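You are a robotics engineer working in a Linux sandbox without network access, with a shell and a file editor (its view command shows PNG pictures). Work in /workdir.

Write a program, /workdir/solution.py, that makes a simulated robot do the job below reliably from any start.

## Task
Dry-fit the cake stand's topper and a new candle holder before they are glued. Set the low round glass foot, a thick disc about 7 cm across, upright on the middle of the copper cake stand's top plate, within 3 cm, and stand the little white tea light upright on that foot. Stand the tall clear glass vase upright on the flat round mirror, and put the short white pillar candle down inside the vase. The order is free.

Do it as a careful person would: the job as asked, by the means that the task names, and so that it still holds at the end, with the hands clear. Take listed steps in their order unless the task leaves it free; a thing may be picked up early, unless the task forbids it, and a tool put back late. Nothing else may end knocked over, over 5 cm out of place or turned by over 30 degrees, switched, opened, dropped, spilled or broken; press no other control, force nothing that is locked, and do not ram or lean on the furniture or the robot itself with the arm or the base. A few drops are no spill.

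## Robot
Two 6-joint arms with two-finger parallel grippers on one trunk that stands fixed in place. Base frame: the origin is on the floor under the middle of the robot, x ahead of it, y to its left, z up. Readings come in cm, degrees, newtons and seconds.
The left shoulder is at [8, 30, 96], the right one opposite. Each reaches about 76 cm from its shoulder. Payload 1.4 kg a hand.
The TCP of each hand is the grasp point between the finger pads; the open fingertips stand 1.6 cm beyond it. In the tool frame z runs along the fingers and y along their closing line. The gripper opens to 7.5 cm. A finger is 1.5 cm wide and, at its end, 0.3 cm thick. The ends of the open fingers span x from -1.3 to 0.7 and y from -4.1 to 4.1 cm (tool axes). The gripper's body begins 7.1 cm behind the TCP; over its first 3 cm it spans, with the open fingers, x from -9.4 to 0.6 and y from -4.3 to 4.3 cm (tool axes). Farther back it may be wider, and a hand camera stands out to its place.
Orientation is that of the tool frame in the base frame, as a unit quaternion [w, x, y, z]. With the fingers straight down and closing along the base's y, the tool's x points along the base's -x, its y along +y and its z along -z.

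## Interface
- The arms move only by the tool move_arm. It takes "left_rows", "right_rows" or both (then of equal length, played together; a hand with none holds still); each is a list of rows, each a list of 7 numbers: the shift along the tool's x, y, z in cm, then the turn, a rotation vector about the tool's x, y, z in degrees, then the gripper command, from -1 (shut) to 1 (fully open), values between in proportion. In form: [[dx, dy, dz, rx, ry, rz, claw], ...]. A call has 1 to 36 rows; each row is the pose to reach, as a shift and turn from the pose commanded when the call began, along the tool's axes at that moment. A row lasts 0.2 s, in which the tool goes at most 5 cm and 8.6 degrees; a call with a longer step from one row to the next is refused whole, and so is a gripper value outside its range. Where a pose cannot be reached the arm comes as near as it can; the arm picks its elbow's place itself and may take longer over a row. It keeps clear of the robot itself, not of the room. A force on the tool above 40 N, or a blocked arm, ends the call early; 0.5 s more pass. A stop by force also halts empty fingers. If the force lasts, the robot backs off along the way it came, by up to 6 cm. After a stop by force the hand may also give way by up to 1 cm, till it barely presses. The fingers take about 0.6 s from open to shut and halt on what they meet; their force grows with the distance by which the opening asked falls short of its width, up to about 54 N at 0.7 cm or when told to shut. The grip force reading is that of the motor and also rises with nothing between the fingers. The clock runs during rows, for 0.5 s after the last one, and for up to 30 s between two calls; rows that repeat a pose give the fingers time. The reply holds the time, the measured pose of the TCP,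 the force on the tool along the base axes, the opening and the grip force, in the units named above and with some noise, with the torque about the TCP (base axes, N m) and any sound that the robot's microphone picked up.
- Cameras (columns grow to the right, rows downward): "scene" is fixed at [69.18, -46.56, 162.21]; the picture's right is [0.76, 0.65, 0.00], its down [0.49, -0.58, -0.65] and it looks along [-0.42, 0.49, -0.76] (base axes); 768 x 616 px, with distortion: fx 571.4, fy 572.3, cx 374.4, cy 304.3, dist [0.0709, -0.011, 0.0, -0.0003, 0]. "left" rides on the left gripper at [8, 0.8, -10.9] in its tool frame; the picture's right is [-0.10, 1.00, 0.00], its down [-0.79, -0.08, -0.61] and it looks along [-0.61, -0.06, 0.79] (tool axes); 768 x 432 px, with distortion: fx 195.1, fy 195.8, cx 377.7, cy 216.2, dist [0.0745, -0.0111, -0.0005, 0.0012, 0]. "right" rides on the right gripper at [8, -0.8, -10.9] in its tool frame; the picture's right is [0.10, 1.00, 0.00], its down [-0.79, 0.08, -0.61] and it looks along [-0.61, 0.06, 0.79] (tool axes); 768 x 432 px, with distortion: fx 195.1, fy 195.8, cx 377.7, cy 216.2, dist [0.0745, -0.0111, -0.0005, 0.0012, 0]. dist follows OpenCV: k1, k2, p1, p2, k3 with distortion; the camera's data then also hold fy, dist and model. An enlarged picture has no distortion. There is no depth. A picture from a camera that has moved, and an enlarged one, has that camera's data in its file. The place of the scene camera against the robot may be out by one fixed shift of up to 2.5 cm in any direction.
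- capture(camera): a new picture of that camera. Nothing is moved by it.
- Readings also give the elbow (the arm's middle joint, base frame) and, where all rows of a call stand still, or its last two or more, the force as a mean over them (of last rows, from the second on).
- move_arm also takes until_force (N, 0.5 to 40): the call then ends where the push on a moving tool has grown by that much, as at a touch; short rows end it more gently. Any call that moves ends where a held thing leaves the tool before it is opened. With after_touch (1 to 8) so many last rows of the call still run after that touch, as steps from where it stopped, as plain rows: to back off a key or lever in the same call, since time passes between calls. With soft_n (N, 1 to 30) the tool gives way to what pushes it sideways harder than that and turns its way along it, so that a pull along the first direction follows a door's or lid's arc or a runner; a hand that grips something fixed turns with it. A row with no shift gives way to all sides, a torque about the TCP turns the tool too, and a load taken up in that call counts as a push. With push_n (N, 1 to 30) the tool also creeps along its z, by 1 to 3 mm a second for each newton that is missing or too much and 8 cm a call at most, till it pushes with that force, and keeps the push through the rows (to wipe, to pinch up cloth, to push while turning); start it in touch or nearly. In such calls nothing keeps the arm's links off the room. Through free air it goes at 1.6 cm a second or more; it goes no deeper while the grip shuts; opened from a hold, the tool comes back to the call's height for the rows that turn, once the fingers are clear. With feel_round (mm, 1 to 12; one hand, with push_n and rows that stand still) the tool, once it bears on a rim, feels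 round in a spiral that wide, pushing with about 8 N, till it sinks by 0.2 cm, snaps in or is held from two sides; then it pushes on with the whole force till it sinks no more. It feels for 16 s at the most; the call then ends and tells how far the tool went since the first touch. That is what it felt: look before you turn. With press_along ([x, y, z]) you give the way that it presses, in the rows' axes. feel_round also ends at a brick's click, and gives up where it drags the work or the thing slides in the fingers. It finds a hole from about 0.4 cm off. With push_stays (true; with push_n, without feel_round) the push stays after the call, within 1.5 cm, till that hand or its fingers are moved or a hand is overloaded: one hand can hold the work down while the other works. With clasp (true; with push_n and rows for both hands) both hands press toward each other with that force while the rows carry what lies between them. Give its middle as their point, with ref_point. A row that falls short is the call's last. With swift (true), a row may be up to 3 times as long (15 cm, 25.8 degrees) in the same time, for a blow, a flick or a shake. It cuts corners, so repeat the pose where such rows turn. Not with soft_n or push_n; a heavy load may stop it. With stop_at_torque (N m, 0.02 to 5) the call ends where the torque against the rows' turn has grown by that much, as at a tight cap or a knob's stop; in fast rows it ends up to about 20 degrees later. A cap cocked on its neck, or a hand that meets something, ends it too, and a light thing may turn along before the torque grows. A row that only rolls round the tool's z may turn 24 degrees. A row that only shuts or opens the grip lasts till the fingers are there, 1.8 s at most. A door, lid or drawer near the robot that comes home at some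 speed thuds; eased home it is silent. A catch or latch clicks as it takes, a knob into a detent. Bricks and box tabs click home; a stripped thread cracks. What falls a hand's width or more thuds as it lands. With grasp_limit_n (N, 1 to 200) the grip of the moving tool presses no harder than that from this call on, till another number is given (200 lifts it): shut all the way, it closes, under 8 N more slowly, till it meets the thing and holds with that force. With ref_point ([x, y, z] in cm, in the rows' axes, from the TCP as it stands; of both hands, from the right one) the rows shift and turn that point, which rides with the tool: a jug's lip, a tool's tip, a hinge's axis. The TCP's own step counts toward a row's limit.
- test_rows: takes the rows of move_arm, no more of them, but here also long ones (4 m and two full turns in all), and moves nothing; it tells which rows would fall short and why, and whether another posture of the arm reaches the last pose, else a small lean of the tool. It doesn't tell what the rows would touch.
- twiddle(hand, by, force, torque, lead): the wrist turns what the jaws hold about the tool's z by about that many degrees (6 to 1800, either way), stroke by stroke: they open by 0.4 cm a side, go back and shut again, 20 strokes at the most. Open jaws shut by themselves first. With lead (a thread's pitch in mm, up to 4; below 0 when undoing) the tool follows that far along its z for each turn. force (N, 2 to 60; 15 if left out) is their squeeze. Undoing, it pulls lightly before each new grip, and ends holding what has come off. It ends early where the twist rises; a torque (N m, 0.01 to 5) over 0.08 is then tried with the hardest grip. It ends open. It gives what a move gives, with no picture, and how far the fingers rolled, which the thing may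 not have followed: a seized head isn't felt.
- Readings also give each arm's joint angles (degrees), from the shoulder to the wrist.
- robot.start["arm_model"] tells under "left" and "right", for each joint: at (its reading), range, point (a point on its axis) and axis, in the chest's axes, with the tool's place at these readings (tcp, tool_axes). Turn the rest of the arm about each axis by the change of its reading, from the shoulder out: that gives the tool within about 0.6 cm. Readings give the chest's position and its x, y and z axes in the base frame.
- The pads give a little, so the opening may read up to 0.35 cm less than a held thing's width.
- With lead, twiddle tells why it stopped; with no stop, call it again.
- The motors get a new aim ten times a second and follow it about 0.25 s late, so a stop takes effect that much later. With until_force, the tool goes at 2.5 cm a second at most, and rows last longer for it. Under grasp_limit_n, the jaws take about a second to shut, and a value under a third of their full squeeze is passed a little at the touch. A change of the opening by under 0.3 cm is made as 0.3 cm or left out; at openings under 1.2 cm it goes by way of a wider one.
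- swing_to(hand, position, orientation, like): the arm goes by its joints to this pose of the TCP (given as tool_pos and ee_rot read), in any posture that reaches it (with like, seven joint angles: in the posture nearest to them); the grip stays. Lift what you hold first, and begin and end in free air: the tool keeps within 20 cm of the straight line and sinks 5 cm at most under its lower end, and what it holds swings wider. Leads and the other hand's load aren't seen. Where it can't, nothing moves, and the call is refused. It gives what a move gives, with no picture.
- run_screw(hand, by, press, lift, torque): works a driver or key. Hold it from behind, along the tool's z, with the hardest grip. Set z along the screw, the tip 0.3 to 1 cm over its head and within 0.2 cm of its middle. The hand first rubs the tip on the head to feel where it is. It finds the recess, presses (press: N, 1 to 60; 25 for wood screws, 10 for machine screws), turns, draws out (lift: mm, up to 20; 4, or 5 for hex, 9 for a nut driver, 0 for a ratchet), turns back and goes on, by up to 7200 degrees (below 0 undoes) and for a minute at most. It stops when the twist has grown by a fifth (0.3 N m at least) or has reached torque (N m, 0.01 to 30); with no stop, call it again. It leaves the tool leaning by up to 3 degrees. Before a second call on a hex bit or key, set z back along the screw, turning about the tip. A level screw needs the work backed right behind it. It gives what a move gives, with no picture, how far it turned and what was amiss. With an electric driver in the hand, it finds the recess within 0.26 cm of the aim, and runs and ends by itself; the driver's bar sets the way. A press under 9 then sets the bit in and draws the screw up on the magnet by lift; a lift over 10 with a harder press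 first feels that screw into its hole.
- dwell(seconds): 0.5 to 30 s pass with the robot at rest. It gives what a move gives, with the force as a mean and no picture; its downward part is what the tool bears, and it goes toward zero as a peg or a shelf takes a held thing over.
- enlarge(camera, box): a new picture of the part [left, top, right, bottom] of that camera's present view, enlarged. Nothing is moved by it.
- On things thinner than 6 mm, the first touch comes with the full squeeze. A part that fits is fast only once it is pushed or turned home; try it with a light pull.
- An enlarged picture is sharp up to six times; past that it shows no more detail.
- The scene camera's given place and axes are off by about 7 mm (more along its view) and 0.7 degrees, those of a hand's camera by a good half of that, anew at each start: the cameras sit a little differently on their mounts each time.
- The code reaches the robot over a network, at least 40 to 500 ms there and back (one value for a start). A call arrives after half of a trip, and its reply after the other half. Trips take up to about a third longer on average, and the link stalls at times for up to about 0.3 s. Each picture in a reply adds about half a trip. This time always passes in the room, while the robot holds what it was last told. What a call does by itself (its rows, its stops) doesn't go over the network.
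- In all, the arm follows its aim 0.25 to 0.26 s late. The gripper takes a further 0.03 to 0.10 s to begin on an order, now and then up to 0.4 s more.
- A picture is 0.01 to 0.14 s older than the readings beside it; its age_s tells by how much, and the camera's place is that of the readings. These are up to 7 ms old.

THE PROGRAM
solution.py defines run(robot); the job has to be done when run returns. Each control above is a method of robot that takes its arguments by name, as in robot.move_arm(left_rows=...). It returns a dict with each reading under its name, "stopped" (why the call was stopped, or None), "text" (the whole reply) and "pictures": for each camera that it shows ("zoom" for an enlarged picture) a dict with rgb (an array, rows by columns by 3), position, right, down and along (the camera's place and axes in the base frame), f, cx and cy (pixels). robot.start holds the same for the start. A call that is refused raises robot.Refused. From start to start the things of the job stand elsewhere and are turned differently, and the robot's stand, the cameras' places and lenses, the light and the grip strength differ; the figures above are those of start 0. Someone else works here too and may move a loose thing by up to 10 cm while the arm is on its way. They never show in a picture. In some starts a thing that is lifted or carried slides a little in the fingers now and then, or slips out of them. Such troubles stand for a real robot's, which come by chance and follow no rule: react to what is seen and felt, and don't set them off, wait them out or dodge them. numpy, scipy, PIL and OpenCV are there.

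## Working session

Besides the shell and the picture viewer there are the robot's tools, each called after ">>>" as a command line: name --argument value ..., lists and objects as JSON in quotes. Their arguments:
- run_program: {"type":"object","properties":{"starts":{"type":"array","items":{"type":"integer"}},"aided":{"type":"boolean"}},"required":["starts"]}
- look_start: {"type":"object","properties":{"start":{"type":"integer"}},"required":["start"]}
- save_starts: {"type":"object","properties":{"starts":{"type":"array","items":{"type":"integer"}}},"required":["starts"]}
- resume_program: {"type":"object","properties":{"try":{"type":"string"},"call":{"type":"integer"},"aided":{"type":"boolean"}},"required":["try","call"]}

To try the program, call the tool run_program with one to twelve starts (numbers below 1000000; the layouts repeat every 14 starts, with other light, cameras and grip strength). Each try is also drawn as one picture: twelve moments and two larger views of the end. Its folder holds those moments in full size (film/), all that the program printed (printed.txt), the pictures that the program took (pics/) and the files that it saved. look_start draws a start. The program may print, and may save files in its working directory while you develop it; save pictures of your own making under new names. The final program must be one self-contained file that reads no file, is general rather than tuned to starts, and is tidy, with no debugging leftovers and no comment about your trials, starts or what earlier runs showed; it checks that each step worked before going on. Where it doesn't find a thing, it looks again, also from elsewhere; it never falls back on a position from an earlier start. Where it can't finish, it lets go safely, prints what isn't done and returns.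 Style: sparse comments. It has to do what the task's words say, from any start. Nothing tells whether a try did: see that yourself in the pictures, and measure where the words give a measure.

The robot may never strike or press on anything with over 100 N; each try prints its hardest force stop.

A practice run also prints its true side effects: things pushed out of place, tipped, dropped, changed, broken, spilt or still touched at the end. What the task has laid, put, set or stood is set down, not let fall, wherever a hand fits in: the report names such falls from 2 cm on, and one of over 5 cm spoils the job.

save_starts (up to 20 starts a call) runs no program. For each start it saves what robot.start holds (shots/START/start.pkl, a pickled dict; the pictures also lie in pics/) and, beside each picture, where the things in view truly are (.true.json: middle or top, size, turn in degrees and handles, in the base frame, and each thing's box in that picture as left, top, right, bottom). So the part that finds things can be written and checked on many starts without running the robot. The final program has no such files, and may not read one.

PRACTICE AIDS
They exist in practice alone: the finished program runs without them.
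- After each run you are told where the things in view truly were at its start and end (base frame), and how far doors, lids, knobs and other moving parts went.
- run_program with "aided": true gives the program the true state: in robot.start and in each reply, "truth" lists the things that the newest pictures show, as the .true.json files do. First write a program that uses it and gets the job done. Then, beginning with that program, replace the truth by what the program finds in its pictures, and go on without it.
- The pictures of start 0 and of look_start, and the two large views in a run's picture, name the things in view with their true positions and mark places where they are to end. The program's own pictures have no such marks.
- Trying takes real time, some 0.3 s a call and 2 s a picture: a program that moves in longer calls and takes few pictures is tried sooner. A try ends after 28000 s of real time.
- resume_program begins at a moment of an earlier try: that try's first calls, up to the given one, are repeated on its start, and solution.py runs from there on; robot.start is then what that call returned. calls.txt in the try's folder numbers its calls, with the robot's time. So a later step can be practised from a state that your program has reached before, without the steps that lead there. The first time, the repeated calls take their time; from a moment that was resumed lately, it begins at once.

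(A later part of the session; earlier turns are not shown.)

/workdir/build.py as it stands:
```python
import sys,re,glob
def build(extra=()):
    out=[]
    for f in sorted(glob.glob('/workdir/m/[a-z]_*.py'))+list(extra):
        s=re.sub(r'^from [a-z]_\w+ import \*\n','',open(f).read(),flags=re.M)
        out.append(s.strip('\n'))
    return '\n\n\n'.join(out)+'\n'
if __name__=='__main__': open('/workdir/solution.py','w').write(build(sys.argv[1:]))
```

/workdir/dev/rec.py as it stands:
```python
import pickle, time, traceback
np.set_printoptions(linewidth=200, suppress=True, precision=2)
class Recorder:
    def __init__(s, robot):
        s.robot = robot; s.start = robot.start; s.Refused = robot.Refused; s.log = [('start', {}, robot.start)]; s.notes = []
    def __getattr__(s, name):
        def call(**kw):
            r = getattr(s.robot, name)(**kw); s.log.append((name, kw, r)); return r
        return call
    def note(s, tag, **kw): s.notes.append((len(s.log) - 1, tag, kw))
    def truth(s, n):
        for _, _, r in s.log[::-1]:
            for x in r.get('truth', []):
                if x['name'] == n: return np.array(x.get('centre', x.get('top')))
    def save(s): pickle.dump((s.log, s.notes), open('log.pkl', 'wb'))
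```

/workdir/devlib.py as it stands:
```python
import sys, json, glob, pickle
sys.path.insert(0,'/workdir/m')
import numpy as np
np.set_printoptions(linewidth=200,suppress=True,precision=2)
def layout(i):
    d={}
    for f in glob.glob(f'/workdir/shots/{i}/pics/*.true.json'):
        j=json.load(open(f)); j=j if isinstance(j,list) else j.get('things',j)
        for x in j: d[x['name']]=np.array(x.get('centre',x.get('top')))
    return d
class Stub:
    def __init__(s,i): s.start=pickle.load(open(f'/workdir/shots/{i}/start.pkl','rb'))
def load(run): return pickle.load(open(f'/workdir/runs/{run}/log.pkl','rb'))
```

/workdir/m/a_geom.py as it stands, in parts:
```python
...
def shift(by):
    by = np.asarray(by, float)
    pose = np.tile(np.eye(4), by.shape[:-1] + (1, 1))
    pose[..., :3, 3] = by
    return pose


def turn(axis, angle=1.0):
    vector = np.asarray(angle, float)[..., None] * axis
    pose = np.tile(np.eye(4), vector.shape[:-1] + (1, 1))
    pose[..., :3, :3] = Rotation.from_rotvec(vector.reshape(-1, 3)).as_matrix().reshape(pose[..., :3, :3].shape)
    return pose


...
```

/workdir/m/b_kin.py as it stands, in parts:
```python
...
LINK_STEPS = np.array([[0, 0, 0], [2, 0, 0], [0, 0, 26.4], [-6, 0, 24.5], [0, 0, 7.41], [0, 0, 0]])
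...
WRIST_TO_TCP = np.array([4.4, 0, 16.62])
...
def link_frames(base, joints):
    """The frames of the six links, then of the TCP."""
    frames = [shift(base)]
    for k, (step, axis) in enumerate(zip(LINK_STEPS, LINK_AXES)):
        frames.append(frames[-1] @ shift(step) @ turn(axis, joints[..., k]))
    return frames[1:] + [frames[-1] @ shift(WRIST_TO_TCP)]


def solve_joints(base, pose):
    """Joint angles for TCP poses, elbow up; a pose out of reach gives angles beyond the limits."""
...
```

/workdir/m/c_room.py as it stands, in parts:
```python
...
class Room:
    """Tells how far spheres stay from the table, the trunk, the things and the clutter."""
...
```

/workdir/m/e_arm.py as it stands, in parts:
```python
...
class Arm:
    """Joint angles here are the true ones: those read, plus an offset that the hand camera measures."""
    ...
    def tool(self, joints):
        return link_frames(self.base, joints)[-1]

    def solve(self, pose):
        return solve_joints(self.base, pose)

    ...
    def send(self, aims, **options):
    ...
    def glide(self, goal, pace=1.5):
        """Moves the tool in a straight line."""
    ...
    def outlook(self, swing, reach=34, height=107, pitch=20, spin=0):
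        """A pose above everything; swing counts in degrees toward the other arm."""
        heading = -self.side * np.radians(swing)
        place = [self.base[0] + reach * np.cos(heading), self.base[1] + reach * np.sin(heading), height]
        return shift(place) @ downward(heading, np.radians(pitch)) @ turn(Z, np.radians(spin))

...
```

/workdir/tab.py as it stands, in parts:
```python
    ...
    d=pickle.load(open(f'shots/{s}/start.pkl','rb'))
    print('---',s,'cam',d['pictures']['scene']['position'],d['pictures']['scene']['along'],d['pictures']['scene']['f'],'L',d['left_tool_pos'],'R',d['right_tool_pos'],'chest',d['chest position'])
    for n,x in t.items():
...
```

>>> run_program --starts '[0,1,3,4,5,6,7]' --aided true

```text
start 0: the program ran to its end; ended at 162 s after 106 calls; force stops 0; side effects: none; picture: runs/012_start0/film.png
truly, at the start (base frame, cm): glass foot middle [56.1, 13.5, 77.2], turned -151.0 degrees; cake stand's top plate top [38.3, 20.3, 97.6], turned -45.0 degrees; tea light middle [35.0, 1.8, 77.8], turned -157.0 degrees; glass foot's top top [56.1, 13.5, 78.5], turned -151.0 degrees; glass vase middle [50.8, -29.3, 85.0], turned 124.0 degrees; round mirror top [42.4, -7.1, 76.3], turned -45.0 degrees; short pillar candle middle [60.3, -2.8, 80.7], turned 132.0 degrees; glue gun switch middle [50.2, 37.4, 79.0], slid to 0.6 (shut 0.0, open 0.6); loaded glue stick middle [46.7, 35.7, 77.6], slid to 0.0 (shut 0.0, open 9.6); glue gun middle [55.2, 39.2, 77.3], turned -9.0 degrees; glue gun trigger middle [53.2, 38.8, 77.3], turned to -0.0 degrees (shut 0.0, open 17.0); cake stand middle [38.4, 20.1, 87.5], turned -45.0 degrees; short candle holder middle [64.5, 27.9, 85.8], turned -25.0 degrees; wire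 stand middle [59.3, 35.8, 77.4], turned to -0.0 degrees (shut 0.0, open 75.0); tall candle holder middle [65.1, 36.9, 87.8], turned -5.0 degrees; ribbon spool middle [70.6, 21.2, 78.9], turned -45.0 degrees
truly, at the end (base frame, cm): glass foot middle [56.1, 13.5, 77.2], turned -151.0 degrees; cake stand's top plate top [38.3, 20.3, 97.6], turned -45.0 degrees; tea light middle [35.0, 1.8, 77.8], turned -157.0 degrees; glass foot's top top [56.1, 13.5, 78.5], turned -151.0 degrees; glass vase middle [50.8, -29.3, 85.0], turned 124.0 degrees; round mirror top [42.4, -7.1, 76.3], turned -45.0 degrees; short pillar candle middle [60.3, -2.8, 80.7], turned 132.0 degrees; cake stand middle [38.4, 20.1, 87.5], turned -45.0 degrees; bead trim middle [41.9, 7.0, 77.2]; loaded glue stick middle [46.7, 35.7, 77.6], slid to 0.0 (shut 0.0, open 9.6); glue gun switch middle [50.2, 37.4, 79.0], slid to 0.6 (shut 0.0, open 0.6); short candle holder middle [64.5, 27.9, 85.8], turned -25.0 degrees; glue gun middle [55.2, 39.2, 77.3], turned -9.0 degrees; glue gun trigger middle [53.2, 38.8, 77.3], turned to -0.0 degrees (shut 0.0, open 17.0); tall candle holder middle [65.1, 36.9, 87.8], turned -5.0 degrees; wire stand middle [59.3, 35.8, 77.4], turned to -0.0 degrees (shut 0.0, open 75.0)
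truly, parts that move: glue gun switch slides from 0 (shut) to 6 (open) mm: 6 at the start, 6 to 6 on the way, 6 at the end; loaded glue stick slides from 0 (shut) to 96 (open) mm: 0 at the start, 0 to 0 on the way, 0 at the end; glue gun trigger turns from 0 (shut) to 17 (open) degrees: -0 at the start, -0 to -0 on the way, -0 at the end; wire stand turns from 0 (shut) to 75 (open) degrees: -0 at the start, -0 to -0 on the way, -0 at the end
[228, 211, 210, 146, 31, 121, 207, 155]
vase r 0.0 True 146 e 0.33 0.15 corr [0.06 0.48 0.05] 
mirror l 0.0 True 165 e 0.20 0.41 corr [0.09 0.07 0.05] 
candle r 0.1 True 95 e 0.24 0.46 corr [ 0.01 -0.63 -0.08] 
foot l 1.9 True 50 e 0.50 0.07 corr [-0.09 -0.69  0.24] 
light l 0.7 True 114 e 0.51 0.06 corr [0.48 0.49 0.08] 
stand l 0.0 True 85 e 0.34 0.24 corr [ 0.06 -0.37 -0.23]

start 1: the program ran to its end; ended at 150 s after 111 calls; force stops 0; side effects: none; picture: runs/012_start1/film.png
truly, at the start (base frame, cm): glass foot middle [55.1, 13.5, 77.2], turned -59.0 degrees; cake stand's top plate top [38.3, 20.3, 97.6], turned -45.0 degrees; tea light middle [36.2, 2.5, 77.8], turned 53.0 degrees; glass foot's top top [55.1, 13.5, 78.5], turned -59.0 degrees; glass vase middle [52.4, -14.6, 85.0], turned 148.0 degrees; round mirror top [42.4, -7.1, 76.3], turned -45.0 degrees; short pillar candle middle [63.4, -6.9, 80.7], turned -137.0 degrees; glue gun switch middle [50.2, 37.4, 79.0], slid to 0.6 (shut 0.0, open 0.6); loaded glue stick middle [46.7, 35.7, 77.6], slid to 0.0 (shut 0.0, open 9.6); glue gun middle [55.2, 39.2, 77.3], turned -9.0 degrees; glue gun trigger middle [53.2, 38.8, 77.3], turned to -0.0 degrees (shut 0.0, open 17.0); cake stand middle [38.4, 20.1, 87.5], turned -45.0 degrees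; short candle holder middle [64.5, 27.9, 85.8], turned -25.0 degrees; wire stand middle [59.3, 35.8, 77.4], turned to -0.0 degrees (shut 0.0, open 75.0); tall candle holder middle [65.1, 36.9, 87.8], turned -5.0 degrees; ribbon spool middle [70.6, 21.2, 78.9], turned -45.0 degrees
truly, at the end (base frame, cm): glass foot middle [55.1, 13.5, 77.2], turned -59.0 degrees; cake stand's top plate top [38.3, 20.3, 97.6], turned -45.0 degrees; tea light middle [29.5, 7.0, 77.8], turned 53.0 degrees; glass foot's top top [55.1, 13.5, 78.5], turned -59.0 degrees; glass vase middle [52.4, -14.6, 85.0], turned 148.0 degrees; round mirror top [42.4, -7.1, 76.3], turned -45.0 degrees; short pillar candle middle [63.4, -6.9, 80.7], turned -137.0 degrees; cake stand middle [38.4, 20.1, 87.5], turned -45.0 degrees; bead trim middle [41.9, 7.0, 77.2]; loaded glue stick middle [46.7, 35.7, 77.6], slid to 0.0 (shut 0.0, open 9.6); glue gun switch middle [50.2, 37.4, 79.0], slid to 0.6 (shut 0.0, open 0.6); short candle holder middle [64.5, 27.9, 85.8], turned -25.0 degrees; glue gun middle [55.2, 39.2, 77.3], turned -9.0 degrees; tall candle holder middle [65.1, 36.9, 87.8], turned -5.0 degrees; glue gun trigger middle [53.2, 38.8, 77.3], turned to -0.0 degrees (shut 0.0, open 17.0); wire stand middle [59.3, 35.8, 77.4], turned to -0.0 degrees (shut 0.0, open 75.0)
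truly, parts that move: glue gun switch slides from 0 (shut) to 6 (open) mm: 6 at the start, 6 to 6 on the way, 6 at the end; loaded glue stick slides from 0 (shut) to 96 (open) mm: 0 at the start, 0 to 0 on the way, 0 at the end; glue gun trigger turns from 0 (shut) to 17 (open) degrees: -0 at the start, -0 to -0 on the way, -0 at the end; wire stand turns from 0 (shut) to 75 (open) degrees: -0 at the start, -0 to -0 on the way, -0 at the end
[172, 135, 135, 134, 31, 113, 164, 163]
vase r 0.0 True 120 e 0.20 0.14 corr [-0.27  0.28 -0.02] 
mirror l 0.0 True 144 e 0.28 0.25 corr [ 0.16  0.38 -0.31] 
candle l 3.1 False 15 e 0.49 0.14 corr [0. 0. 0.] 
foot l 3.5 True 51 e 0.33 0.28 corr [-0.03 -1.15 -0.23] 
light r 1.5 True 84 e 0.34 0.14 corr [ 1.06 -0.27 -0.01] MOVED
stand l 0.0 True 64 e 0.53 0.14 corr [-0.05  0.62  0.48]

start 3: the program ran to its end; ended at 126 s after 105 calls; force stops 0; side effects: none; picture: runs/012_start3/film.png
truly, at the start (base frame, cm): glass foot middle [53.0, 13.0, 77.2], turned 138.0 degrees; cake stand's top plate top [38.3, 20.3, 97.6], turned -45.0 degrees; tea light middle [35.2, 1.0, 77.8], turned 164.0 degrees; glass foot's top top [53.0, 13.0, 78.5], turned 138.0 degrees; glass vase middle [53.1, -26.9, 85.0], turned 52.0 degrees; round mirror top [42.4, -7.1, 76.3], turned -45.0 degrees; short pillar candle middle [58.7, 2.1, 80.7], turned -45.0 degrees; cake stand middle [38.4, 20.1, 87.5], turned -45.0 degrees; loaded glue stick middle [46.7, 35.7, 77.6], slid to 0.0 (shut 0.0, open 9.6); glue gun switch middle [50.2, 37.4, 79.0], slid to 0.6 (shut 0.0, open 0.6); glue gun middle [55.2, 39.2, 77.3], turned -9.0 degrees; glue gun trigger middle [53.2, 38.8, 77.3], turned to -0.0 degrees (shut 0.0, open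 17.0); wire stand middle [59.3, 35.8, 77.4], turned to -0.0 degrees (shut 0.0, open 75.0); short candle holder middle [64.5, 27.9, 85.8], turned -25.0 degrees; bead trim middle [41.9, 7.0, 77.2]; tall candle holder middle [65.1, 36.9, 87.8], turned -5.0 degrees
truly, at the end (base frame, cm): glass foot middle [53.0, 13.0, 77.2], turned 138.0 degrees; cake stand's top plate top [38.4, 20.3, 97.6], turned -45.0 degrees; tea light middle [35.2, 1.0, 77.8], turned 164.0 degrees; glass foot's top top [53.0, 13.0, 78.5], turned 138.0 degrees; glass vase middle [53.1, -26.9, 85.0], turned 52.0 degrees; round mirror top [42.4, -7.1, 76.3], turned -45.0 degrees; short pillar candle middle [62.5, 8.1, 80.7], turned -47.0 degrees; cake stand middle [38.4, 20.1, 87.5], turned -45.0 degrees; bead trim middle [41.9, 7.0, 77.2]; loaded glue stick middle [46.7, 35.7, 77.6], slid to 0.0 (shut 0.0, open 9.6); glue gun switch middle [50.2, 37.4, 79.0], slid to 0.6 (shut 0.0, open 0.6); short candle holder middle [64.5, 27.9, 85.8], turned -25.0 degrees; glue gun middle [55.2, 39.2, 77.3], turned -9.0 degrees; tall candle holder middle [65.1, 36.9, 87.8], turned -5.0 degrees; glue gun trigger middle [53.2, 38.8, 77.3], turned to -0.0 degrees (shut 0.0, open 17.0); wire stand middle [59.3, 35.8, 77.4], turned to -0.0 degrees (shut 0.0, open 75.0)
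truly, parts that move: loaded glue stick slides from 0 (shut) to 96 (open) mm: 0 at the start, 0 to 0 on the way, 0 at the end; glue gun switch slides from 0 (shut) to 6 (open) mm: 6 at the start, 6 to 6 on the way, 6 at the end; glue gun trigger turns from 0 (shut) to 17 (open) degrees: -0 at the start, -0 to -0 on the way, -0 at the end; wire stand turns from 0 (shut) to 75 (open) degrees: -0 at the start, -0 to -0 on the way, -0 at the end
[206, 177, 181, 145, 27, 120, 206, 158]
vase r 0.0 True 81 e 0.20 0.11 corr [0.01 0.02 0.02] 
mirror l 0.0 True 171 e 0.42 0.05 corr [-0.04 -0.03 -0.03] 
candle l 0.2 True 69 e 0.38 0.18 corr [-0.14 -0.47  0.04] MOVED
foot l 8.7 True 52 e 0.30 0.11 corr [-0.17 -0.02  0.12] 
light l 0.2 True 99 e 0.32 0.07 corr [0.63 0.04 0.09] 
stand l 0.0 True 68 e 0.10 0.10 corr [-0.22 -0.13 -0.23]

start 4: the program ran to its end; ended at 130 s after 102 calls; force stops 0; side effects: none; picture: runs/012_start4/film.png
truly, at the start (base frame, cm): glass foot middle [46.5, 4.7, 77.2], turned -144.0 degrees; cake stand's top plate top [34.8, 16.8, 97.6], turned -45.0 degrees; tea light middle [33.3, -2.1, 77.8], turned 149.0 degrees; glass foot's top top [46.5, 4.7, 78.5], turned -144.0 degrees; glass vase middle [49.8, -29.3, 85.0], turned -37.0 degrees; round mirror top [38.9, -10.6, 76.3], turned -45.0 degrees; short pillar candle middle [53.2, -3.5, 80.7], turned -127.0 degrees; loaded glue stick middle [43.2, 32.2, 77.6], slid to 0.0 (shut 0.0, open 9.6); glue gun switch middle [46.7, 33.8, 79.0], slid to 0.6 (shut 0.0, open 0.6); cake stand middle [34.9, 16.6, 87.5], turned -45.0 degrees; glue gun middle [51.6, 35.7, 77.3], turned -9.0 degrees; glue gun trigger middle [49.7, 35.2, 77.3], turned to -0.0 degrees (shut 0.0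, open 17.0); wire stand middle [55.8, 32.2, 77.4], turned to -0.0 degrees (shut 0.0, open 75.0); tall candle holder middle [61.5, 33.4, 87.8], turned -5.0 degrees; short candle holder middle [60.9, 24.4, 85.8], turned -25.0 degrees; round mirror middle [38.9, -10.6, 76.1], turned -45.0 degrees
truly, at the end (base frame, cm): glass foot middle [46.5, 4.7, 77.2], turned -144.0 degrees; cake stand's top plate top [34.8, 16.8, 97.6], turned -45.0 degrees; tea light middle [33.3, -2.1, 77.8], turned 149.0 degrees; glass foot's top top [46.5, 4.7, 78.5], turned -144.0 degrees; glass vase middle [49.8, -29.3, 85.0], turned -37.0 degrees; round mirror top [38.9, -10.6, 76.3], turned -45.0 degrees; short pillar candle middle [53.2, -3.5, 80.7], turned -127.0 degrees; cake stand middle [34.9, 16.6, 87.5], turned -45.0 degrees; bead trim middle [38.3, 3.5, 77.2]; loaded glue stick middle [43.2, 32.2, 77.6], slid to 0.0 (shut 0.0, open 9.6); glue gun switch middle [46.7, 33.8, 79.0], slid to 0.6 (shut 0.0, open 0.6); short candle holder middle [60.9, 24.4, 85.8], turned -25.0 degrees; glue gun middle [51.6, 35.7, 77.3], turned -9.0 degrees; glue gun trigger middle [49.7, 35.2, 77.3], turned to -0.0 degrees (shut 0.0, open 17.0); tall candle holder middle [61.5, 33.4, 87.8], turned -5.0 degrees; wire stand middle [55.8, 32.2, 77.4], turned to -0.0 degrees (shut 0.0, open 75.0)
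truly, parts that move: loaded glue stick slides from 0 (shut) to 96 (open) mm: 0 at the start, 0 to 0 on the way, 0 at the end; glue gun switch slides from 0 (shut) to 6 (open) mm: 6 at the start, 6 to 6 on the way, 6 at the end; glue gun trigger turns from 0 (shut) to 17 (open) degrees: -0 at the start, -0 to -0 on the way, -0 at the end; wire stand turns from 0 (shut) to 75 (open) degrees: -0 at the start, -0 to -0 on the way, -0 at the end
[219, 135, 203, 112, 94, 151, 145]
vase r 0.0 True 192 e 0.21 0.12 corr [-0.09  0.14 -0.02] 
mirror r 0.0 True 124 e 0.08 0.08 corr [ 0.19 -0.25 -0.01] 
candle r 0.0 True 74 e 0.18 0.02 corr [-0.16  0.1  -0.12] 
foot l 6.6 True 47 e 0.30 0.15 corr [ 0.23  0.49 -0.08] 
light l 1.3 True 86 e 0.17 0.42 corr [-0.23 -0.47 -0.08] 
stand l 0.0 True 60 e 0.14 0.14 corr [-0.1  -0.08  0.13]

start 5: the program ran to its end; ended at 136 s after 111 calls; force stops 0; side effects: none; picture: runs/012_start5/film.png
truly, at the start (base frame, cm): glass foot middle [58.6, 10.4, 77.2], turned 44.0 degrees; cake stand's top plate top [41.9, 16.8, 97.6], turned -45.0 degrees; tea light middle [34.9, -7.8, 77.8], turned -156.0 degrees; glass foot's top top [58.6, 10.4, 78.5], turned 44.0 degrees; glass vase middle [59.4, -23.5, 85.0], turned 35.0 degrees; round mirror top [46.0, -10.6, 76.3], turned -45.0 degrees; short pillar candle middle [61.8, 0.3, 80.7], turned 42.0 degrees; cake stand middle [41.9, 16.6, 87.5], turned -45.0 degrees; loaded glue stick middle [50.2, 32.2, 77.6], slid to 0.0 (shut 0.0, open 9.6); round mirror middle [46.0, -10.6, 76.1], turned -45.0 degrees; glue gun middle [58.7, 35.7, 77.3], turned -9.0 degrees; glue gun trigger middle [56.8, 35.2, 77.3], turned to -0.0 degrees (shut 0.0, open 17.0); bead trim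 middle [45.4, 3.5, 77.2]; wire stand middle [62.9, 32.2, 77.4], turned to -0.0 degrees (shut 0.0, open 75.0); short candle holder middle [68.0, 24.4, 85.8], turned -25.0 degrees; tall candle holder middle [68.6, 33.4, 87.8], turned -5.0 degrees
truly, at the end (base frame, cm): glass foot middle [58.6, 10.4, 77.2], turned 44.0 degrees; cake stand's top plate top [41.9, 16.8, 97.6], turned -45.0 degrees; tea light middle [34.9, -7.8, 77.8], turned -156.0 degrees; glass foot's top top [58.6, 10.4, 78.5], turned 44.0 degrees; glass vase middle [59.4, -23.5, 85.0], turned 35.0 degrees; round mirror top [46.0, -10.6, 76.3], turned -45.0 degrees; short pillar candle middle [61.8, 0.3, 80.7], turned 42.0 degrees; cake stand middle [42.0, 16.6, 87.5], turned -45.0 degrees; bead trim middle [45.4, 3.5, 77.2]; loaded glue stick middle [50.2, 32.2, 77.6], slid to 0.0 (shut 0.0, open 9.6); glue gun switch middle [53.8, 33.8, 79.0], slid to 0.6 (shut 0.0, open 0.6); short candle holder middle [68.0, 24.4, 85.8], turned -25.0 degrees; glue gun middle [58.7, 35.7, 77.3], turned -9.0 degrees; tall candle holder middle [68.6, 33.4, 87.8], turned -5.0 degrees; glue gun trigger middle [56.8, 35.2, 77.3], turned to -0.0 degrees (shut 0.0, open 17.0); wire stand middle [62.9, 32.2, 77.4], turned to -0.0 degrees (shut 0.0, open 75.0)
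truly, parts that move: loaded glue stick slides from 0 (shut) to 96 (open) mm: 0 at the start, 0 to 0 on the way, 0 at the end; glue gun trigger turns from 0 (shut) to 17 (open) degrees: -0 at the start, -0 to -0 on the way, -0 at the end; wire stand turns from 0 (shut) to 75 (open) degrees: -0 at the start, -0 to -0 on the way, -0 at the end; glue gun switch slides from 0 (shut) to 6 (open) mm: 6 at the start, 6 to 6 on the way, 6 at the end
[260, 144, 163, 110, 106, 140, 133]
vase r 0.1 False 8 e 0.26 0.58 corr [0. 0. 0.] 
mirror r 0.0 True 116 e 0.43 0.07 corr [-0.    0.18 -0.1 ] 
candle r 0.4 False 0 e 0.31 0.25 corr [0. 0. 0.] 
foot the left arm was stopped
light l 0.0 True 82 e 0.81 0.15 corr [ 0.43  0.05 -0.42] 
stand l 0.0 True 58 e 0.15 0.13 corr [-0.62 -0.05  0.23]

start 6: the program ran to its end; ended at 177 s after 104 calls; force stops 0; side effects: none; picture: runs/012_start6/film.png
truly, at the start (base frame, cm): glass foot middle [50.3, 9.1, 77.2], turned -112.0 degrees; cake stand's top plate top [38.5, 20.4, 97.6], turned -47.0 degrees; tea light middle [31.8, -3.5, 77.8], turned -45.0 degrees; glass foot's top top [50.3, 9.1, 78.5], turned -112.0 degrees; glass vase middle [50.9, -27.0, 85.0], turned 173.0 degrees; round mirror top [42.4, -7.1, 76.3], turned -45.0 degrees; short pillar candle middle [63.7, 12.4, 80.7], turned -153.0 degrees; cake stand middle [38.5, 20.2, 87.5], turned -47.0 degrees; loaded glue stick middle [46.7, 35.7, 77.6], slid to 0.0 (shut 0.0, open 9.6); glue gun middle [55.2, 39.2, 77.3], turned -9.0 degrees; glue gun trigger middle [53.2, 38.8, 77.3], turned to -0.0 degrees (shut 0.0, open 17.0); wire stand middle [59.3, 35.8, 77.4], turned to -0.0 degrees (shut 0.0, open 75.0); short candle holder middle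 [64.5, 27.9, 85.8], turned -25.0 degrees; bead trim middle [41.9, 7.0, 77.2]; tall candle holder middle [65.1, 36.9, 87.8], turned -5.0 degrees; round mirror middle [42.4, -7.1, 76.1], turned -45.0 degrees
truly, at the end (base frame, cm): glass foot middle [50.3, 9.1, 77.2], turned -112.0 degrees; cake stand's top plate top [38.5, 20.4, 97.6], turned -47.0 degrees; tea light middle [31.8, -3.5, 77.8], turned -45.0 degrees; glass foot's top top [50.3, 9.1, 78.5], turned -112.0 degrees; glass vase middle [50.9, -27.0, 85.0], turned 173.0 degrees; round mirror top [42.4, -7.1, 76.3], turned -45.0 degrees; short pillar candle middle [63.7, 12.4, 80.7], turned -153.0 degrees; cake stand middle [38.5, 20.2, 87.5], turned -47.0 degrees; bead trim middle [41.9, 7.0, 77.2]; loaded glue stick middle [46.7, 35.7, 77.6], slid to 0.0 (shut 0.0, open 9.6); glue gun switch middle [50.2, 37.4, 79.0], slid to 0.6 (shut 0.0, open 0.6); short candle holder middle [64.5, 27.9, 85.8], turned -25.0 degrees; glue gun middle [55.2, 39.2, 77.3], turned -9.0 degrees; tall candle holder middle [65.1, 36.9, 87.8], turned -5.0 degrees; glue gun trigger middle [53.2, 38.8, 77.3], turned to -0.0 degrees (shut 0.0, open 17.0); wire stand middle [59.3, 35.8, 77.4], turned to -0.0 degrees (shut 0.0, open 75.0)
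truly, parts that move: loaded glue stick slides from 0 (shut) to 96 (open) mm: 0 at the start, 0 to 0 on the way, 0 at the end; glue gun trigger turns from 0 (shut) to 17 (open) degrees: -0 at the start, -0 to -0 on the way, -0 at the end; wire stand turns from 0 (shut) to 75 (open) degrees: -0 at the start, -0 to -0 on the way, -0 at the end; glue gun switch slides from 0 (shut) to 6 (open) mm: 6 at the start, 6 to 6 on the way, 6 at the end
[228, 229, 173, 188, 151, 206, 174]
vase r 0.0 True 165 e 0.23 0.06 corr [-0.    0.27  0.05] 
mirror l 0.0 True 156 e 0.38 0.15 corr [-0.16 -0.14  0.04] 
candle l 0.6 True 44 e 0.28 0.13 corr [-0.29 -0.52 -0.23] 
foot r 4.9 True 34 e 0.19 0.47 corr [ 1.08 -1.1  -0.19] 
light l 0.0 True 102 e 0.22 0.13 corr [0.72 0.5  0.35] 
stand l 0.0 True 76 e 0.10 0.10 corr [ 0.4  -0.69 -0.19]

start 7: the program ran to its end; ended at 131 s after 111 calls; force stops 0; side effects: none; picture: runs/012_start7/film.png
truly, at the start (base frame, cm): glass foot middle [63.4, 19.2, 77.2], turned 71.0 degrees; cake stand's top plate top [45.4, 27.4, 97.6], turned -45.0 degrees; tea light middle [32.7, -1.6, 77.8], turned 7.0 degrees; glass foot's top top [63.4, 19.2, 78.5], turned 71.0 degrees; glass vase middle [52.9, -18.8, 85.0], turned 28.0 degrees; round mirror top [49.5, 0.0, 76.3], turned -45.0 degrees; short pillar candle middle [69.9, 0.4, 80.7], turned -138.0 degrees; cake stand middle [45.5, 27.2, 87.5], turned -45.0 degrees; loaded glue stick middle [53.8, 42.8, 77.6], slid to 0.0 (shut 0.0, open 9.6); glue gun middle [62.3, 46.3, 77.3], turned -9.0 degrees; glue gun trigger middle [60.3, 45.8, 77.3], turned to -0.0 degrees (shut 0.0, open 17.0); wire stand middle [66.4, 42.8, 77.4], turned to -0.0 degrees (shut 0.0, open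 75.0); bead trim middle [48.9, 14.1, 77.2]; round mirror middle [49.5, 0.0, 76.1], turned -45.0 degrees; tall candle holder middle [72.1, 44.0, 87.8], turned -5.0 degrees; short candle holder middle [71.5, 35.0, 85.8], turned -25.0 degrees
truly, at the end (base frame, cm): glass foot middle [63.4, 19.2, 77.2], turned 71.0 degrees; cake stand's top plate top [45.4, 27.4, 97.6], turned -45.0 degrees; tea light middle [32.7, -1.6, 77.8], turned 7.0 degrees; glass foot's top top [63.4, 19.2, 78.5], turned 71.0 degrees; glass vase middle [52.9, -18.8, 85.0], turned 28.0 degrees; round mirror top [49.5, 0.0, 76.3], turned -45.0 degrees; short pillar candle middle [69.9, 0.4, 80.7], turned -138.0 degrees; cake stand middle [45.5, 27.2, 87.5], turned -45.0 degrees; bead trim middle [48.9, 14.1, 77.2]; loaded glue stick middle [53.8, 42.8, 77.6], slid to 0.0 (shut 0.0, open 9.6); short candle holder middle [71.5, 35.0, 85.8], turned -25.0 degrees; glue gun middle [62.3, 46.3, 77.3], turned -9.0 degrees; tall candle holder middle [72.1, 44.0, 87.8], turned -5.0 degrees; glue gun trigger middle [60.3, 45.8, 77.3], turned to -0.0 degrees (shut 0.0, open 17.0); round mirror middle [49.5, 0.0, 76.1], turned -45.0 degrees; ribbon spool middle [77.7, 28.2, 78.9], turned -45.0 degrees
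truly, parts that move: loaded glue stick slides from 0 (shut) to 96 (open) mm: 0 at the start, 0 to 0 on the way, 0 at the end; glue gun trigger turns from 0 (shut) to 17 (open) degrees: -0 at the start, -0 to -0 on the way, -0 at the end; wire stand turns from 0 (shut) to 75 (open) degrees: -0 at the start, -0 to -0 on the way, -0 at the end; glue gun switch slides from 0 (shut) to 6 (open) mm: 6 at the start, 6 to 6 on the way, 6 at the end
[195, 215, 164, 196, 34, 138, 196, 110]
vase r 0.0 True 145 e 0.36 0.10 corr [-0.14  0.12  0.07] 
mirror l 0.1 True 173 e 0.39 0.09 corr [ 0.   -0.12  0.18] 
candle l 3.9 False 18 e 1.17 0.84 corr [0. 0. 0.] 
foot l 3.4 True 74 e 0.91 0.17 corr [ 0.09 -0.51  0.24] 
light l 0.0 True 61 e 0.29 0.12 corr [ 0.42  0.52 -0.33] 
stand l 0.0 True 74 e 0.21 0.11 corr [-0.13 -0.44 -0.03]
```

```bash
cd /workdir; ls runs
```

```text
002_start0
003_start0
004_start4
005_start4
006_start4
007_start2
008_start2
008_start8
009_start11
010_start0
011_start2
012_start0
012_start1
012_start3
012_start4
012_start5
012_start6
012_start7
```

```bash
cd /workdir && cat >> devlib.py <<'EOF'
def load(run): return pickle.load(open(f'/workdir/runs/{run}/log.pkl','rb'))
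EOF
cat > t.py <<'EOF'
from devlib import *
log,notes=load('012_start5')
for i,(n,kw,r) in enumerate(log):
    if r.get('stopped'):
        for j in range(i-2,i+3):
            n,kw,r=log[j]; print(j,n,len(kw.get('left_rows',[])),r.get('left_tool_pos'),r.get('left_joint angles'),r.get('left_wrist_force'),r['stopped'],'|',r['text'][:200].replace('\n',' '))
        print(np.array(log[i][1]['left_rows'])[::3])
EOF
python3 t.py
```

```text
94 move_arm 5 [59.85, 10.16, 84.48] [21.6, 69.8, 0.0, 26.6, 63.9, 106.3, 51.3] [-6.4, 2.7, 0.2] None | time: 111.1 left_tool_pos: [59.85, 10.16, 84.48] left_ee_rot: [0.219, -0.274, 0.937, 0.012] left_wrist_force: [-6.4, 2.7, 0.2] left_ft_torque: [-0.08, 0.01, -0.04] left_grip_width: 6.2 left_grip_force
95 move_arm 6 [58.67, 10.72, 80.85] [21.6, 71.4, 0.0, 30.9, 62.2, 106.5, 51.4] [12.7, -5.1, -2.1] None | time: 112.9 left_tool_pos: [58.67, 10.72, 80.85] left_ee_rot: [0.192, -0.271, 0.943, 0.035] left_wrist_force: [12.7, -5.1, -2.1] left_ft_torque: [-0.01, 0.09, 0.02] left_grip_width: 6.2 left_grip_forc
96 move_arm 6 [59.19, 10.5, 82.37] [21.6, 71.4, 0.0, 27.7, 63.9, 106.5, 51.4] [2.2, -1.5, 1.0] stopped in row 4 (left hand): the arm was blocked; the commanded pose is now the measured one | time: 114.2 left_tool_pos: [59.19, 10.5, 82.37] left_ee_rot: [0.201, -0.273, 0.94, 0.028] left_wrist_force: [2.2, -1.5, 1.0] left_ft_torque: [-0.01, -0.02, 0.02] left_grip_width: 6.2 left_grip_force: 
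97 swing_to 0 [59.22, 10.5, 82.56] [21.6, 70.9, 0.0, 28.4, 63.5, 106.5, 51.4] [4.0, -1.6, 0.7] None | time: 115.0 left_tool_pos: [59.22, 10.5, 82.56] left_ee_rot: [0.204, -0.273, 0.94, 0.026] left_wrist_force: [4.0, -1.6, 0.7] left_ft_torque: [0.03, 0.0, -0.02] left_grip_width: 6.2 left_grip_force: 0.
98 move_arm 2 [59.21, 10.5, 82.54] [21.6, 71.0, 0.0, 28.4, 63.5, 106.5, 51.4] [1.1, 0.0, 0.4] None | time: 116.3 left_tool_pos: [59.21, 10.5, 82.54] left_ee_rot: [0.203, -0.272, 0.94, 0.026] left_wrist_force: [1.1, 0.0, 0.4] left_mean force: [1.41, -0.57, 0.38] left_ft_torque: [0.01, 0.0, -0.02] left
[[ 0.17  0.1   0.26 -0.23  0.15  0.08  0.65]
 [-1.24 -0.68 -2.28  2.01 -1.13 -0.64  0.65]]
```

```bash
cd /workdir && cat >> devlib.py <<'EOF'
def cmdtrace(log):
    """(call, hand, commanded joints, measured joints)"""
    from b_kin import solve_joints, shift, turn, Rotation
    def rd(r,h):
        T=shift(r[h+'_tool_pos']); T[:3,:3]=Rotation.from_quat(np.roll(r[h+'_ee_rot'],-1)).as_matrix(); return T
    aim={h:rd(log[0][2],h) for h in ('left','right')}; out=[]
    for i,(n,kw,r) in enumerate(log):
        for h,b in (('left',np.array([6,30,96])),('right',np.array([6,-30,96]))):
            if h+'_rows' in kw:
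                w=np.array(kw[h+'_rows'][-1]); aim[h]=aim[h]@shift(w[:3])@turn(np.radians(w[3:6]))
                out.append((i,h,np.degrees(solve_joints(b,aim[h])),np.degrees(solve_joints(b,rd(r,h))),aim[h][:3,3].copy(),r))
                if r['stopped']: aim[h]=rd(r,h)
    return out
EOF
cat > t.py <<'EOF'
from devlib import *
np.set_printoptions(precision=1,floatmode='fixed',sign=' ')
for run,lo,hi in (('012_start5',91,97),('012_start7',72,92),('012_start0',56,84)):
    log,notes=load(run)
    for i,h,c,q,P,r in cmdtrace(log):
        if lo<=i<=hi: print(i,h[0],'q',q,'lag',c-q,'dP',P-r[h+'_tool_pos'])
    print()
EOF
python3 t.py
```

```text
91 r q [-48.5  -9.3  91.3  72.5   0.9  -2.5] lag [-0.6 -0.6 -0.4  0.3 -0.1 -0.4] dP [-0.3 -0.1  0.4]
92 l q [50.1 -8.2 91.1 77.2 -0.1  0.5] lag [ 0.2 -0.4 -0.0  0.4 -0.1 -0.1] dP [-0.2 -0.1  0.2]
93 l q [-21.6  71.1  28.6  64.0 -15.9 -51.3] lag [-0.2  0.2 -0.2  0.2 -0.6  0.3] dP [-0.1  0.0 -0.1]
94 l q [-21.6  69.7  27.0  63.7 -16.3 -51.3] lag [-0.1 -0.0  0.5 -0.5 -0.6 -0.1] dP [ 0.1  0.1 -0.2]
95 l q [-21.6  71.2  31.4  61.9 -16.5 -51.4] lag [-0.0  0.5 -2.0  1.2 -0.4 -0.1] dP [ 0.2  0.0  0.4]
96 l q [-21.6  71.8  26.9  64.4 -16.5 -51.5] lag [-0.1 -1.8 -0.7  0.8  0.1  0.0] dP [ 0.3 -0.2  2.1]

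72 r q [ 7.8 39.9 49.2 71.7  0.7 -2.0] lag [-0.1 -1.2  0.1 -0.7  0.3  0.2] dP [ 0.2 -0.2  0.9]
75 r q [-51.3  -8.0  89.5  78.6   2.0  -0.5] lag [ 0.3 -0.7  0.6  0.1  0.3  0.3] dP [-0.2  0.3 -0.0]
76 l q [50.0 -8.1 90.7 77.4 -0.3  0.2] lag [ 0.2 -0.5  0.4  0.2  0.0  0.1] dP [-0.3 -0.2 -0.0]
77 l q [-32.9  53.1  30.3  78.3  -5.5 -21.9] lag [-0.3 -0.8  2.3 -1.5 -0.4 -0.5] dP [-0.1 -0.1 -0.4]
78 l q [-33.0  51.8  32.2  75.9  -5.6 -22.2] lag [-0.3 -1.9  2.3 -1.5 -0.5 -0.3] dP [-0.1 -0.1  0.7]
79 l q [-33.0  50.5  34.7  75.3  -5.9 -22.0] lag [-0.2 -0.8  0.0 -0.0 -0.4  0.4] dP [-0.1 -0.0  0.7]
80 l q [-32.9  50.9  33.9  75.3  -5.7 -21.9] lag [-0.2  1.1 -1.7  0.7 -0.2  0.1] dP [ 0.1 -0.2 -0.1]
83 l q [-32.9  50.9  33.8  75.4  -5.9 -22.0] lag [-0.2  1.1 -1.6  0.6  0.0  0.2] dP [ 0.1 -0.2 -0.2]
84 l q [-27.1  72.7  21.3  29.2  -3.4  -4.9] lag [ 0.1 -0.4  2.6 -1.9  0.2  0.4] dP [ 0.1  0.1 -0.9]
85 l q [-27.3  72.2  25.7  27.4  -3.1  -4.9] lag [-0.0 -1.7  1.5 -1.0  0.1  0.3] dP [ 0.1 -0.1  1.2]
86 l q [-27.0  70.9  22.8  29.0  -3.2  -4.9] lag [ 0.1 -0.6  2.4 -1.3 -0.1  0.0] dP [-0.0  0.2 -0.7]
87 l q [-27.2  72.0  28.9  25.5  -3.1  -5.0] lag [-0.4  0.6 -1.7  0.8 -0.3 -0.2] dP [-0.0 -0.4  0.3]
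88 l q [-27.3  72.3  22.4  29.2  -3.4  -4.9] lag [-0.2  0.4  0.4 -0.1 -0.2 -0.1] dP [-0.2 -0.1 -0.7]
91 l q [-27.3  72.4  24.5  27.9  -3.5  -5.1] lag [-0.1  0.2 -1.8  1.2 -0.1  0.0] dP [-0.0 -0.1  0.6]
92 l q [-15.7  68.3  31.1  56.8 -19.1 -41.8] lag [ 0.4  0.1  1.1 -0.6  0.0 -0.3] dP [-0.1  0.4 -0.7]

57 l q [-48.9  14.2  71.9  66.1   0.5  -9.0] lag [-0.2 -0.5 -0.1  0.4 -0.1  0.4] dP [-0.2  0.2  0.3]
63 l q [50.1 -8.1 91.0 76.9 -0.4  0.5] lag [ 0.1 -0.5  0.1  0.7  0.2 -0.1] dP [-0.2 -0.3  0.1]
64 r q [-49.9  -8.4  90.7  77.6   0.6  -0.0] lag [-0.4 -0.2  0.3  0.0 -0.4 -0.4] dP [-0.2  0.1 -0.1]
65 r q [ 5.3 28.6 66.5 66.7 -2.5 -3.3] lag [-0.0  0.6  0.1 -0.5 -0.5 -0.1] dP [ 0.2  0.1 -0.4]
66 r q [ 5.1 28.6 67.1 66.6 -2.9 -2.6] lag [-0.5 -0.1  0.8 -0.9 -0.3  0.0] dP [ 0.1 -0.3 -0.3]
69 r q [-51.4  -8.4  90.1  80.5  -0.9   1.1] lag [-0.1 -0.1  0.3  0.0  0.1  0.0] dP [-0.1  0.1 -0.1]
70 l q [50.5 -8.4 91.4 76.9  0.0  0.5] lag [-0.3 -0.3 -0.3  0.7 -0.3 -0.2] dP [-0.1 -0.3  0.2]
71 l q [-42.1  51.4  33.5  74.7  -0.9  -0.1] lag [-0.3  1.6 -2.1  1.0 -0.1 -0.1] dP [-0.0 -0.3 -0.4]
72 l q [-42.1  52.4  31.7  76.6  -0.9   0.5] lag [-0.3  1.4 -1.5  0.7  0.1  0.3] dP [-0.1 -0.3 -0.5]
73 l q [-42.3  52.3  33.3  75.0  -0.9  -0.1] lag [-0.2  1.2 -2.0  1.1  0.2 -0.1] dP [-0.1 -0.3 -0.1]
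74 l q [-41.9  52.5  32.8  75.5  -0.7   0.7] lag [-0.1  1.4 -3.3  1.9  0.1  0.0] dP [-0.0 -0.2  0.3]
75 l q [-42.3  52.2  31.6  76.2  -1.0  -0.2] lag [-0.3  0.8 -2.7  1.5 -0.1 -0.2] dP [-0.1 -0.3  0.5]
78 l q [49.1 -7.9 88.3 79.5  0.2  1.5] lag [ 0.1 -0.6  0.6  0.1  0.1  0.1] dP [-0.2 -0.2 -0.1]
79 r q [-51.6  -8.3  90.1  80.6  -0.9   1.1] lag [ 0.0 -0.2  0.3 -0.1  0.1  0.1] dP [-0.0  0.0 -0.1]
80 r q [25.1 60.5 35.8 50.8 -3.2 -2.3] lag [ 0.0 -0.3  1.7 -1.2 -0.2 -0.3] dP [-0.1  0.0 -0.5]
81 r q [25.2 59.1 39.5 49.0 -3.0 -2.4] lag [ 0.0 -1.0  0.3  0.0  0.3 -0.4] dP [ 0.0 -0.1  0.8]
82 r q [25.0 59.3 38.6 50.2 -2.8 -2.6] lag [ 0.1  0.5 -1.1  0.4  0.1 -0.3] dP [ 0.2  0.1  0.1]
83 r q [25.2 59.6 36.7 50.6 -2.9 -2.4] lag [ 0.0  0.4  0.0 -0.5 -0.3  0.2] dP [ 0.1  0.2 -0.3]
84 r q [25.0 59.5 38.7 49.1 -2.9 -2.5] lag [-0.1  0.0 -0.5  0.3 -0.3 -0.2] dP [ 0.1 -0.0  0.2]
```

```bash
cd /workdir && cat >> devlib.py <<'EOF'
def rq(r,h):
    q=np.array(r[h+'_joint angles'])[[0,1,3,4,5,6]]; q[4]-=90
    return q*([-1,1,1,1,-1,-1] if h=='left' else 1)
EOF
cat > t.py <<'EOF'
from devlib import *
from b_kin import *
import b_kin
np.set_printoptions(precision=2,floatmode='fixed',sign=' ')
Q=[];P=[];B=[]
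for st in (0,1,3,4,5,6,7):
    log,notes=load(f'012_start{st}')
    tr=cmdtrace(log)
    for h in ('right','left'):
        t=[(c,rq(r,h),q) for i,hh,c,q,_,r in tr if hh==h]
        c,q,qi=map(np.array,zip(*t)); ok=(q[1:,2]>45)
        d=np.diff(q,axis=0); lag=(c-q)[1:]; s=''
        for k in range(6):
            up=ok&(d[:,k]>.4); dn=ok&(d[:,k]<-.4)
            s+=' | %5.2f %5.2f (%.2f)'%((np.mean(lag[up,k])+np.mean(lag[dn,k]))/2,(np.mean(lag[up,k])-np.mean(lag[dn,k]))/2,np.std(np.r_[lag[up,k]-lag[up,k].mean(),lag[dn,k]-lag[dn,k].mean()]))
        print(st,h[0],s)
    for i,h,c,q,_,r in tr: Q.append(np.radians(rq(r,h))); P.append(r[h+'_tool_pos']); B.append([6,30 if h=='left' else -30,96])
Q,P,B=map(np.array,(Q,P,B))
S0=b_kin.LINK_STEPS.copy(); W0=b_kin.WRIST_TO_TCP.copy()
def f(x):
    b_kin.LINK_STEPS=S0+np.array([[0,0,x[0]],[x[1],0,0],[0,0,x[2]],[x[3],0,x[4]],[0,0,x[5]],[0,0,0]]); b_kin.WRIST_TO_TCP=W0+[x[6],x[7],x[8]]
    return (link_frames(B,Q)[-1][:,:3,3]-P).ravel()
x=least_squares(f,np.zeros(9)).x; print(np.round(x,3)*10,f(x).std(),f(x*0).std())
EOF
python3 t.py
```

```text
0 r  | -0.02  0.12 (0.18) |  0.13  0.35 (0.18) | -0.01  0.28 (0.32) | -0.04  0.19 (0.21) | -0.21  0.14 (0.20) | -0.03  0.14 (0.24)
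0 l  | -0.03  0.15 (0.15) |  0.12  0.41 (0.46) |  0.05  0.30 (0.29) |  0.02  0.34 (0.22) | -0.05 -0.03 (0.25) |  0.04  0.16 (0.18)
1 r  | -0.01  0.13 (0.13) |  0.27  0.56 (0.39) | -0.40  0.38 (0.41) |  0.13  0.11 (0.35) | -0.05  0.12 (0.15) |  0.08  0.18 (0.25)
1 l  | -0.08  0.31 (0.13) | -0.14  0.38 (0.35) |  0.12  0.31 (0.29) | -0.19  0.19 (0.27) | -0.11  0.03 (0.19) | -0.04  0.17 (0.23)
3 r  | -0.05  0.17 (0.16) |  0.14  0.39 (0.13) | -0.23  0.24 (0.18) |  0.04  0.32 (0.12) | -0.12  0.15 (0.22) | -0.09  0.15 (0.14)
3 l  |  0.02  0.17 (0.20) |  0.22  0.33 (0.42) | -0.25  0.35 (0.24) |  0.21  0.22 (0.22) |  0.05  0.23 (0.19) | -0.09  0.17 (0.30)
4 r  | -0.10  0.22 (0.09) |  0.10  0.51 (0.20) | -0.13  0.33 (0.17) | -0.13  0.19 (0.16) | -0.20  0.11 (0.23) | -0.02  0.09 (0.14)
4 l  |  0.07  0.12 (0.12) |  0.27  0.28 (0.39) | -0.11  0.29 (0.25) |  0.05  0.32 (0.16) |  0.01  0.05 (0.19) |  0.07  0.11 (0.22)
5 r  | -0.04  0.23 (0.11) | -0.09  0.35 (0.30) | -0.07  0.33 (0.36) |  0.02  0.16 (0.23) | -0.09  0.13 (0.11) |  0.03  0.08 (0.28)
5 l  | -0.07  0.29 (0.11) |  0.27  0.30 (0.46) | -0.27  0.16 (0.42) |  0.14  0.16 (0.23) | -0.02  0.14 (0.18) | -0.08  0.08 (0.19)
6 r  | -0.01  0.23 (0.13) |  0.06  0.46 (0.14) | -0.03  0.32 (0.23) | -0.06  0.16 (0.18) | -0.10  0.04 (0.17) | -0.05  0.14 (0.21)
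6 l  |  0.05  0.21 (0.11) |  0.27  0.22 (0.33) | -0.22  0.28 (0.17) | -0.02  0.25 (0.26) |  0.08  0.20 (0.20) |  0.10  0.13 (0.27)
7 r  |  0.04  0.17 (0.20) |  0.09  0.50 (0.33) |  0.03  0.50 (0.29) | -0.03  0.20 (0.33) | -0.03  0.13 (0.13) |  0.02  0.23 (0.13)
7 l  |  0.05  0.29 (0.13) | -0.04  0.30 (0.38) |  0.06  0.32 (0.25) | -0.24  0.23 (0.25) |  0.04 -0.03 (0.23) | -0.02  0.26 (0.21)
[ 0.06 -0.02 -0.02 -0.08 -0.05 -0.10 -0.02  0.00  0.24] 0.025270940372741416 0.0254473458339935
```

```bash
cd /workdir && cat > dev/s2.py <<'EOF'
def run(robot):
    r = Recorder(robot)
    try:
        a = Arm(r, 'right', Room([]))
        a.glide(a.outlook(0, 26, 104, 12), 3)
        P = a.outlook(-25, 52, 90, 30)
        q0 = a.solve(P)
        a.reply = r.swing_to(hand='right', position=P[:3, 3].tolist(), orientation=np.roll(Rotation.from_matrix(P[:3, :3]).as_quat(), 1).tolist()); a.aim = P
        seq = np.r_[np.arange(0, 12), np.arange(12, -12, -1), np.arange(-12, 1)]
        for k in seq:
            q = q0 + np.radians(k * np.array([.1, .2, .15, .1, .1, .1])); a.send(a.tool(q[None])); r.note('step', q=q)
    finally: r.save()
EOF
python3 build.py dev/rec.py dev/s2.py
cat > t.py <<'EOF'
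from devlib import *
import cv2
ims=[]
for run in sys.argv[1:]:
    log,notes=load(run)
    c=np.degrees([n[2]['q'] for n in notes]); q=np.array([rq(log[n[0]][2],'right') for n in notes])
    row=[]
    for k in range(6):
        im=np.full((260,260,3),255,np.uint8); s=48 if k<3 and k else 90
        for v in np.arange(-3,3.1,.5): cv2.line(im,(0,int(130-v*s)),(260,int(130-v*s)),(220,220,220))
        t=np.arange(len(c))*5.2+4
        cv2.polylines(im,[np.c_[t,130-(c[:,k]-c[0,k])*s].astype(np.int32)],False,(0,0,255)); cv2.polylines(im,[np.c_[t,130-(q[:,k]-c[0,k])*s].astype(np.int32)],False,(0,0,0))
        row.append(im)
    ims.append(np.hstack(row))
cv2.imwrite('v/a.png',np.vstack(ims))
EOF
```

```text
(no output)
```

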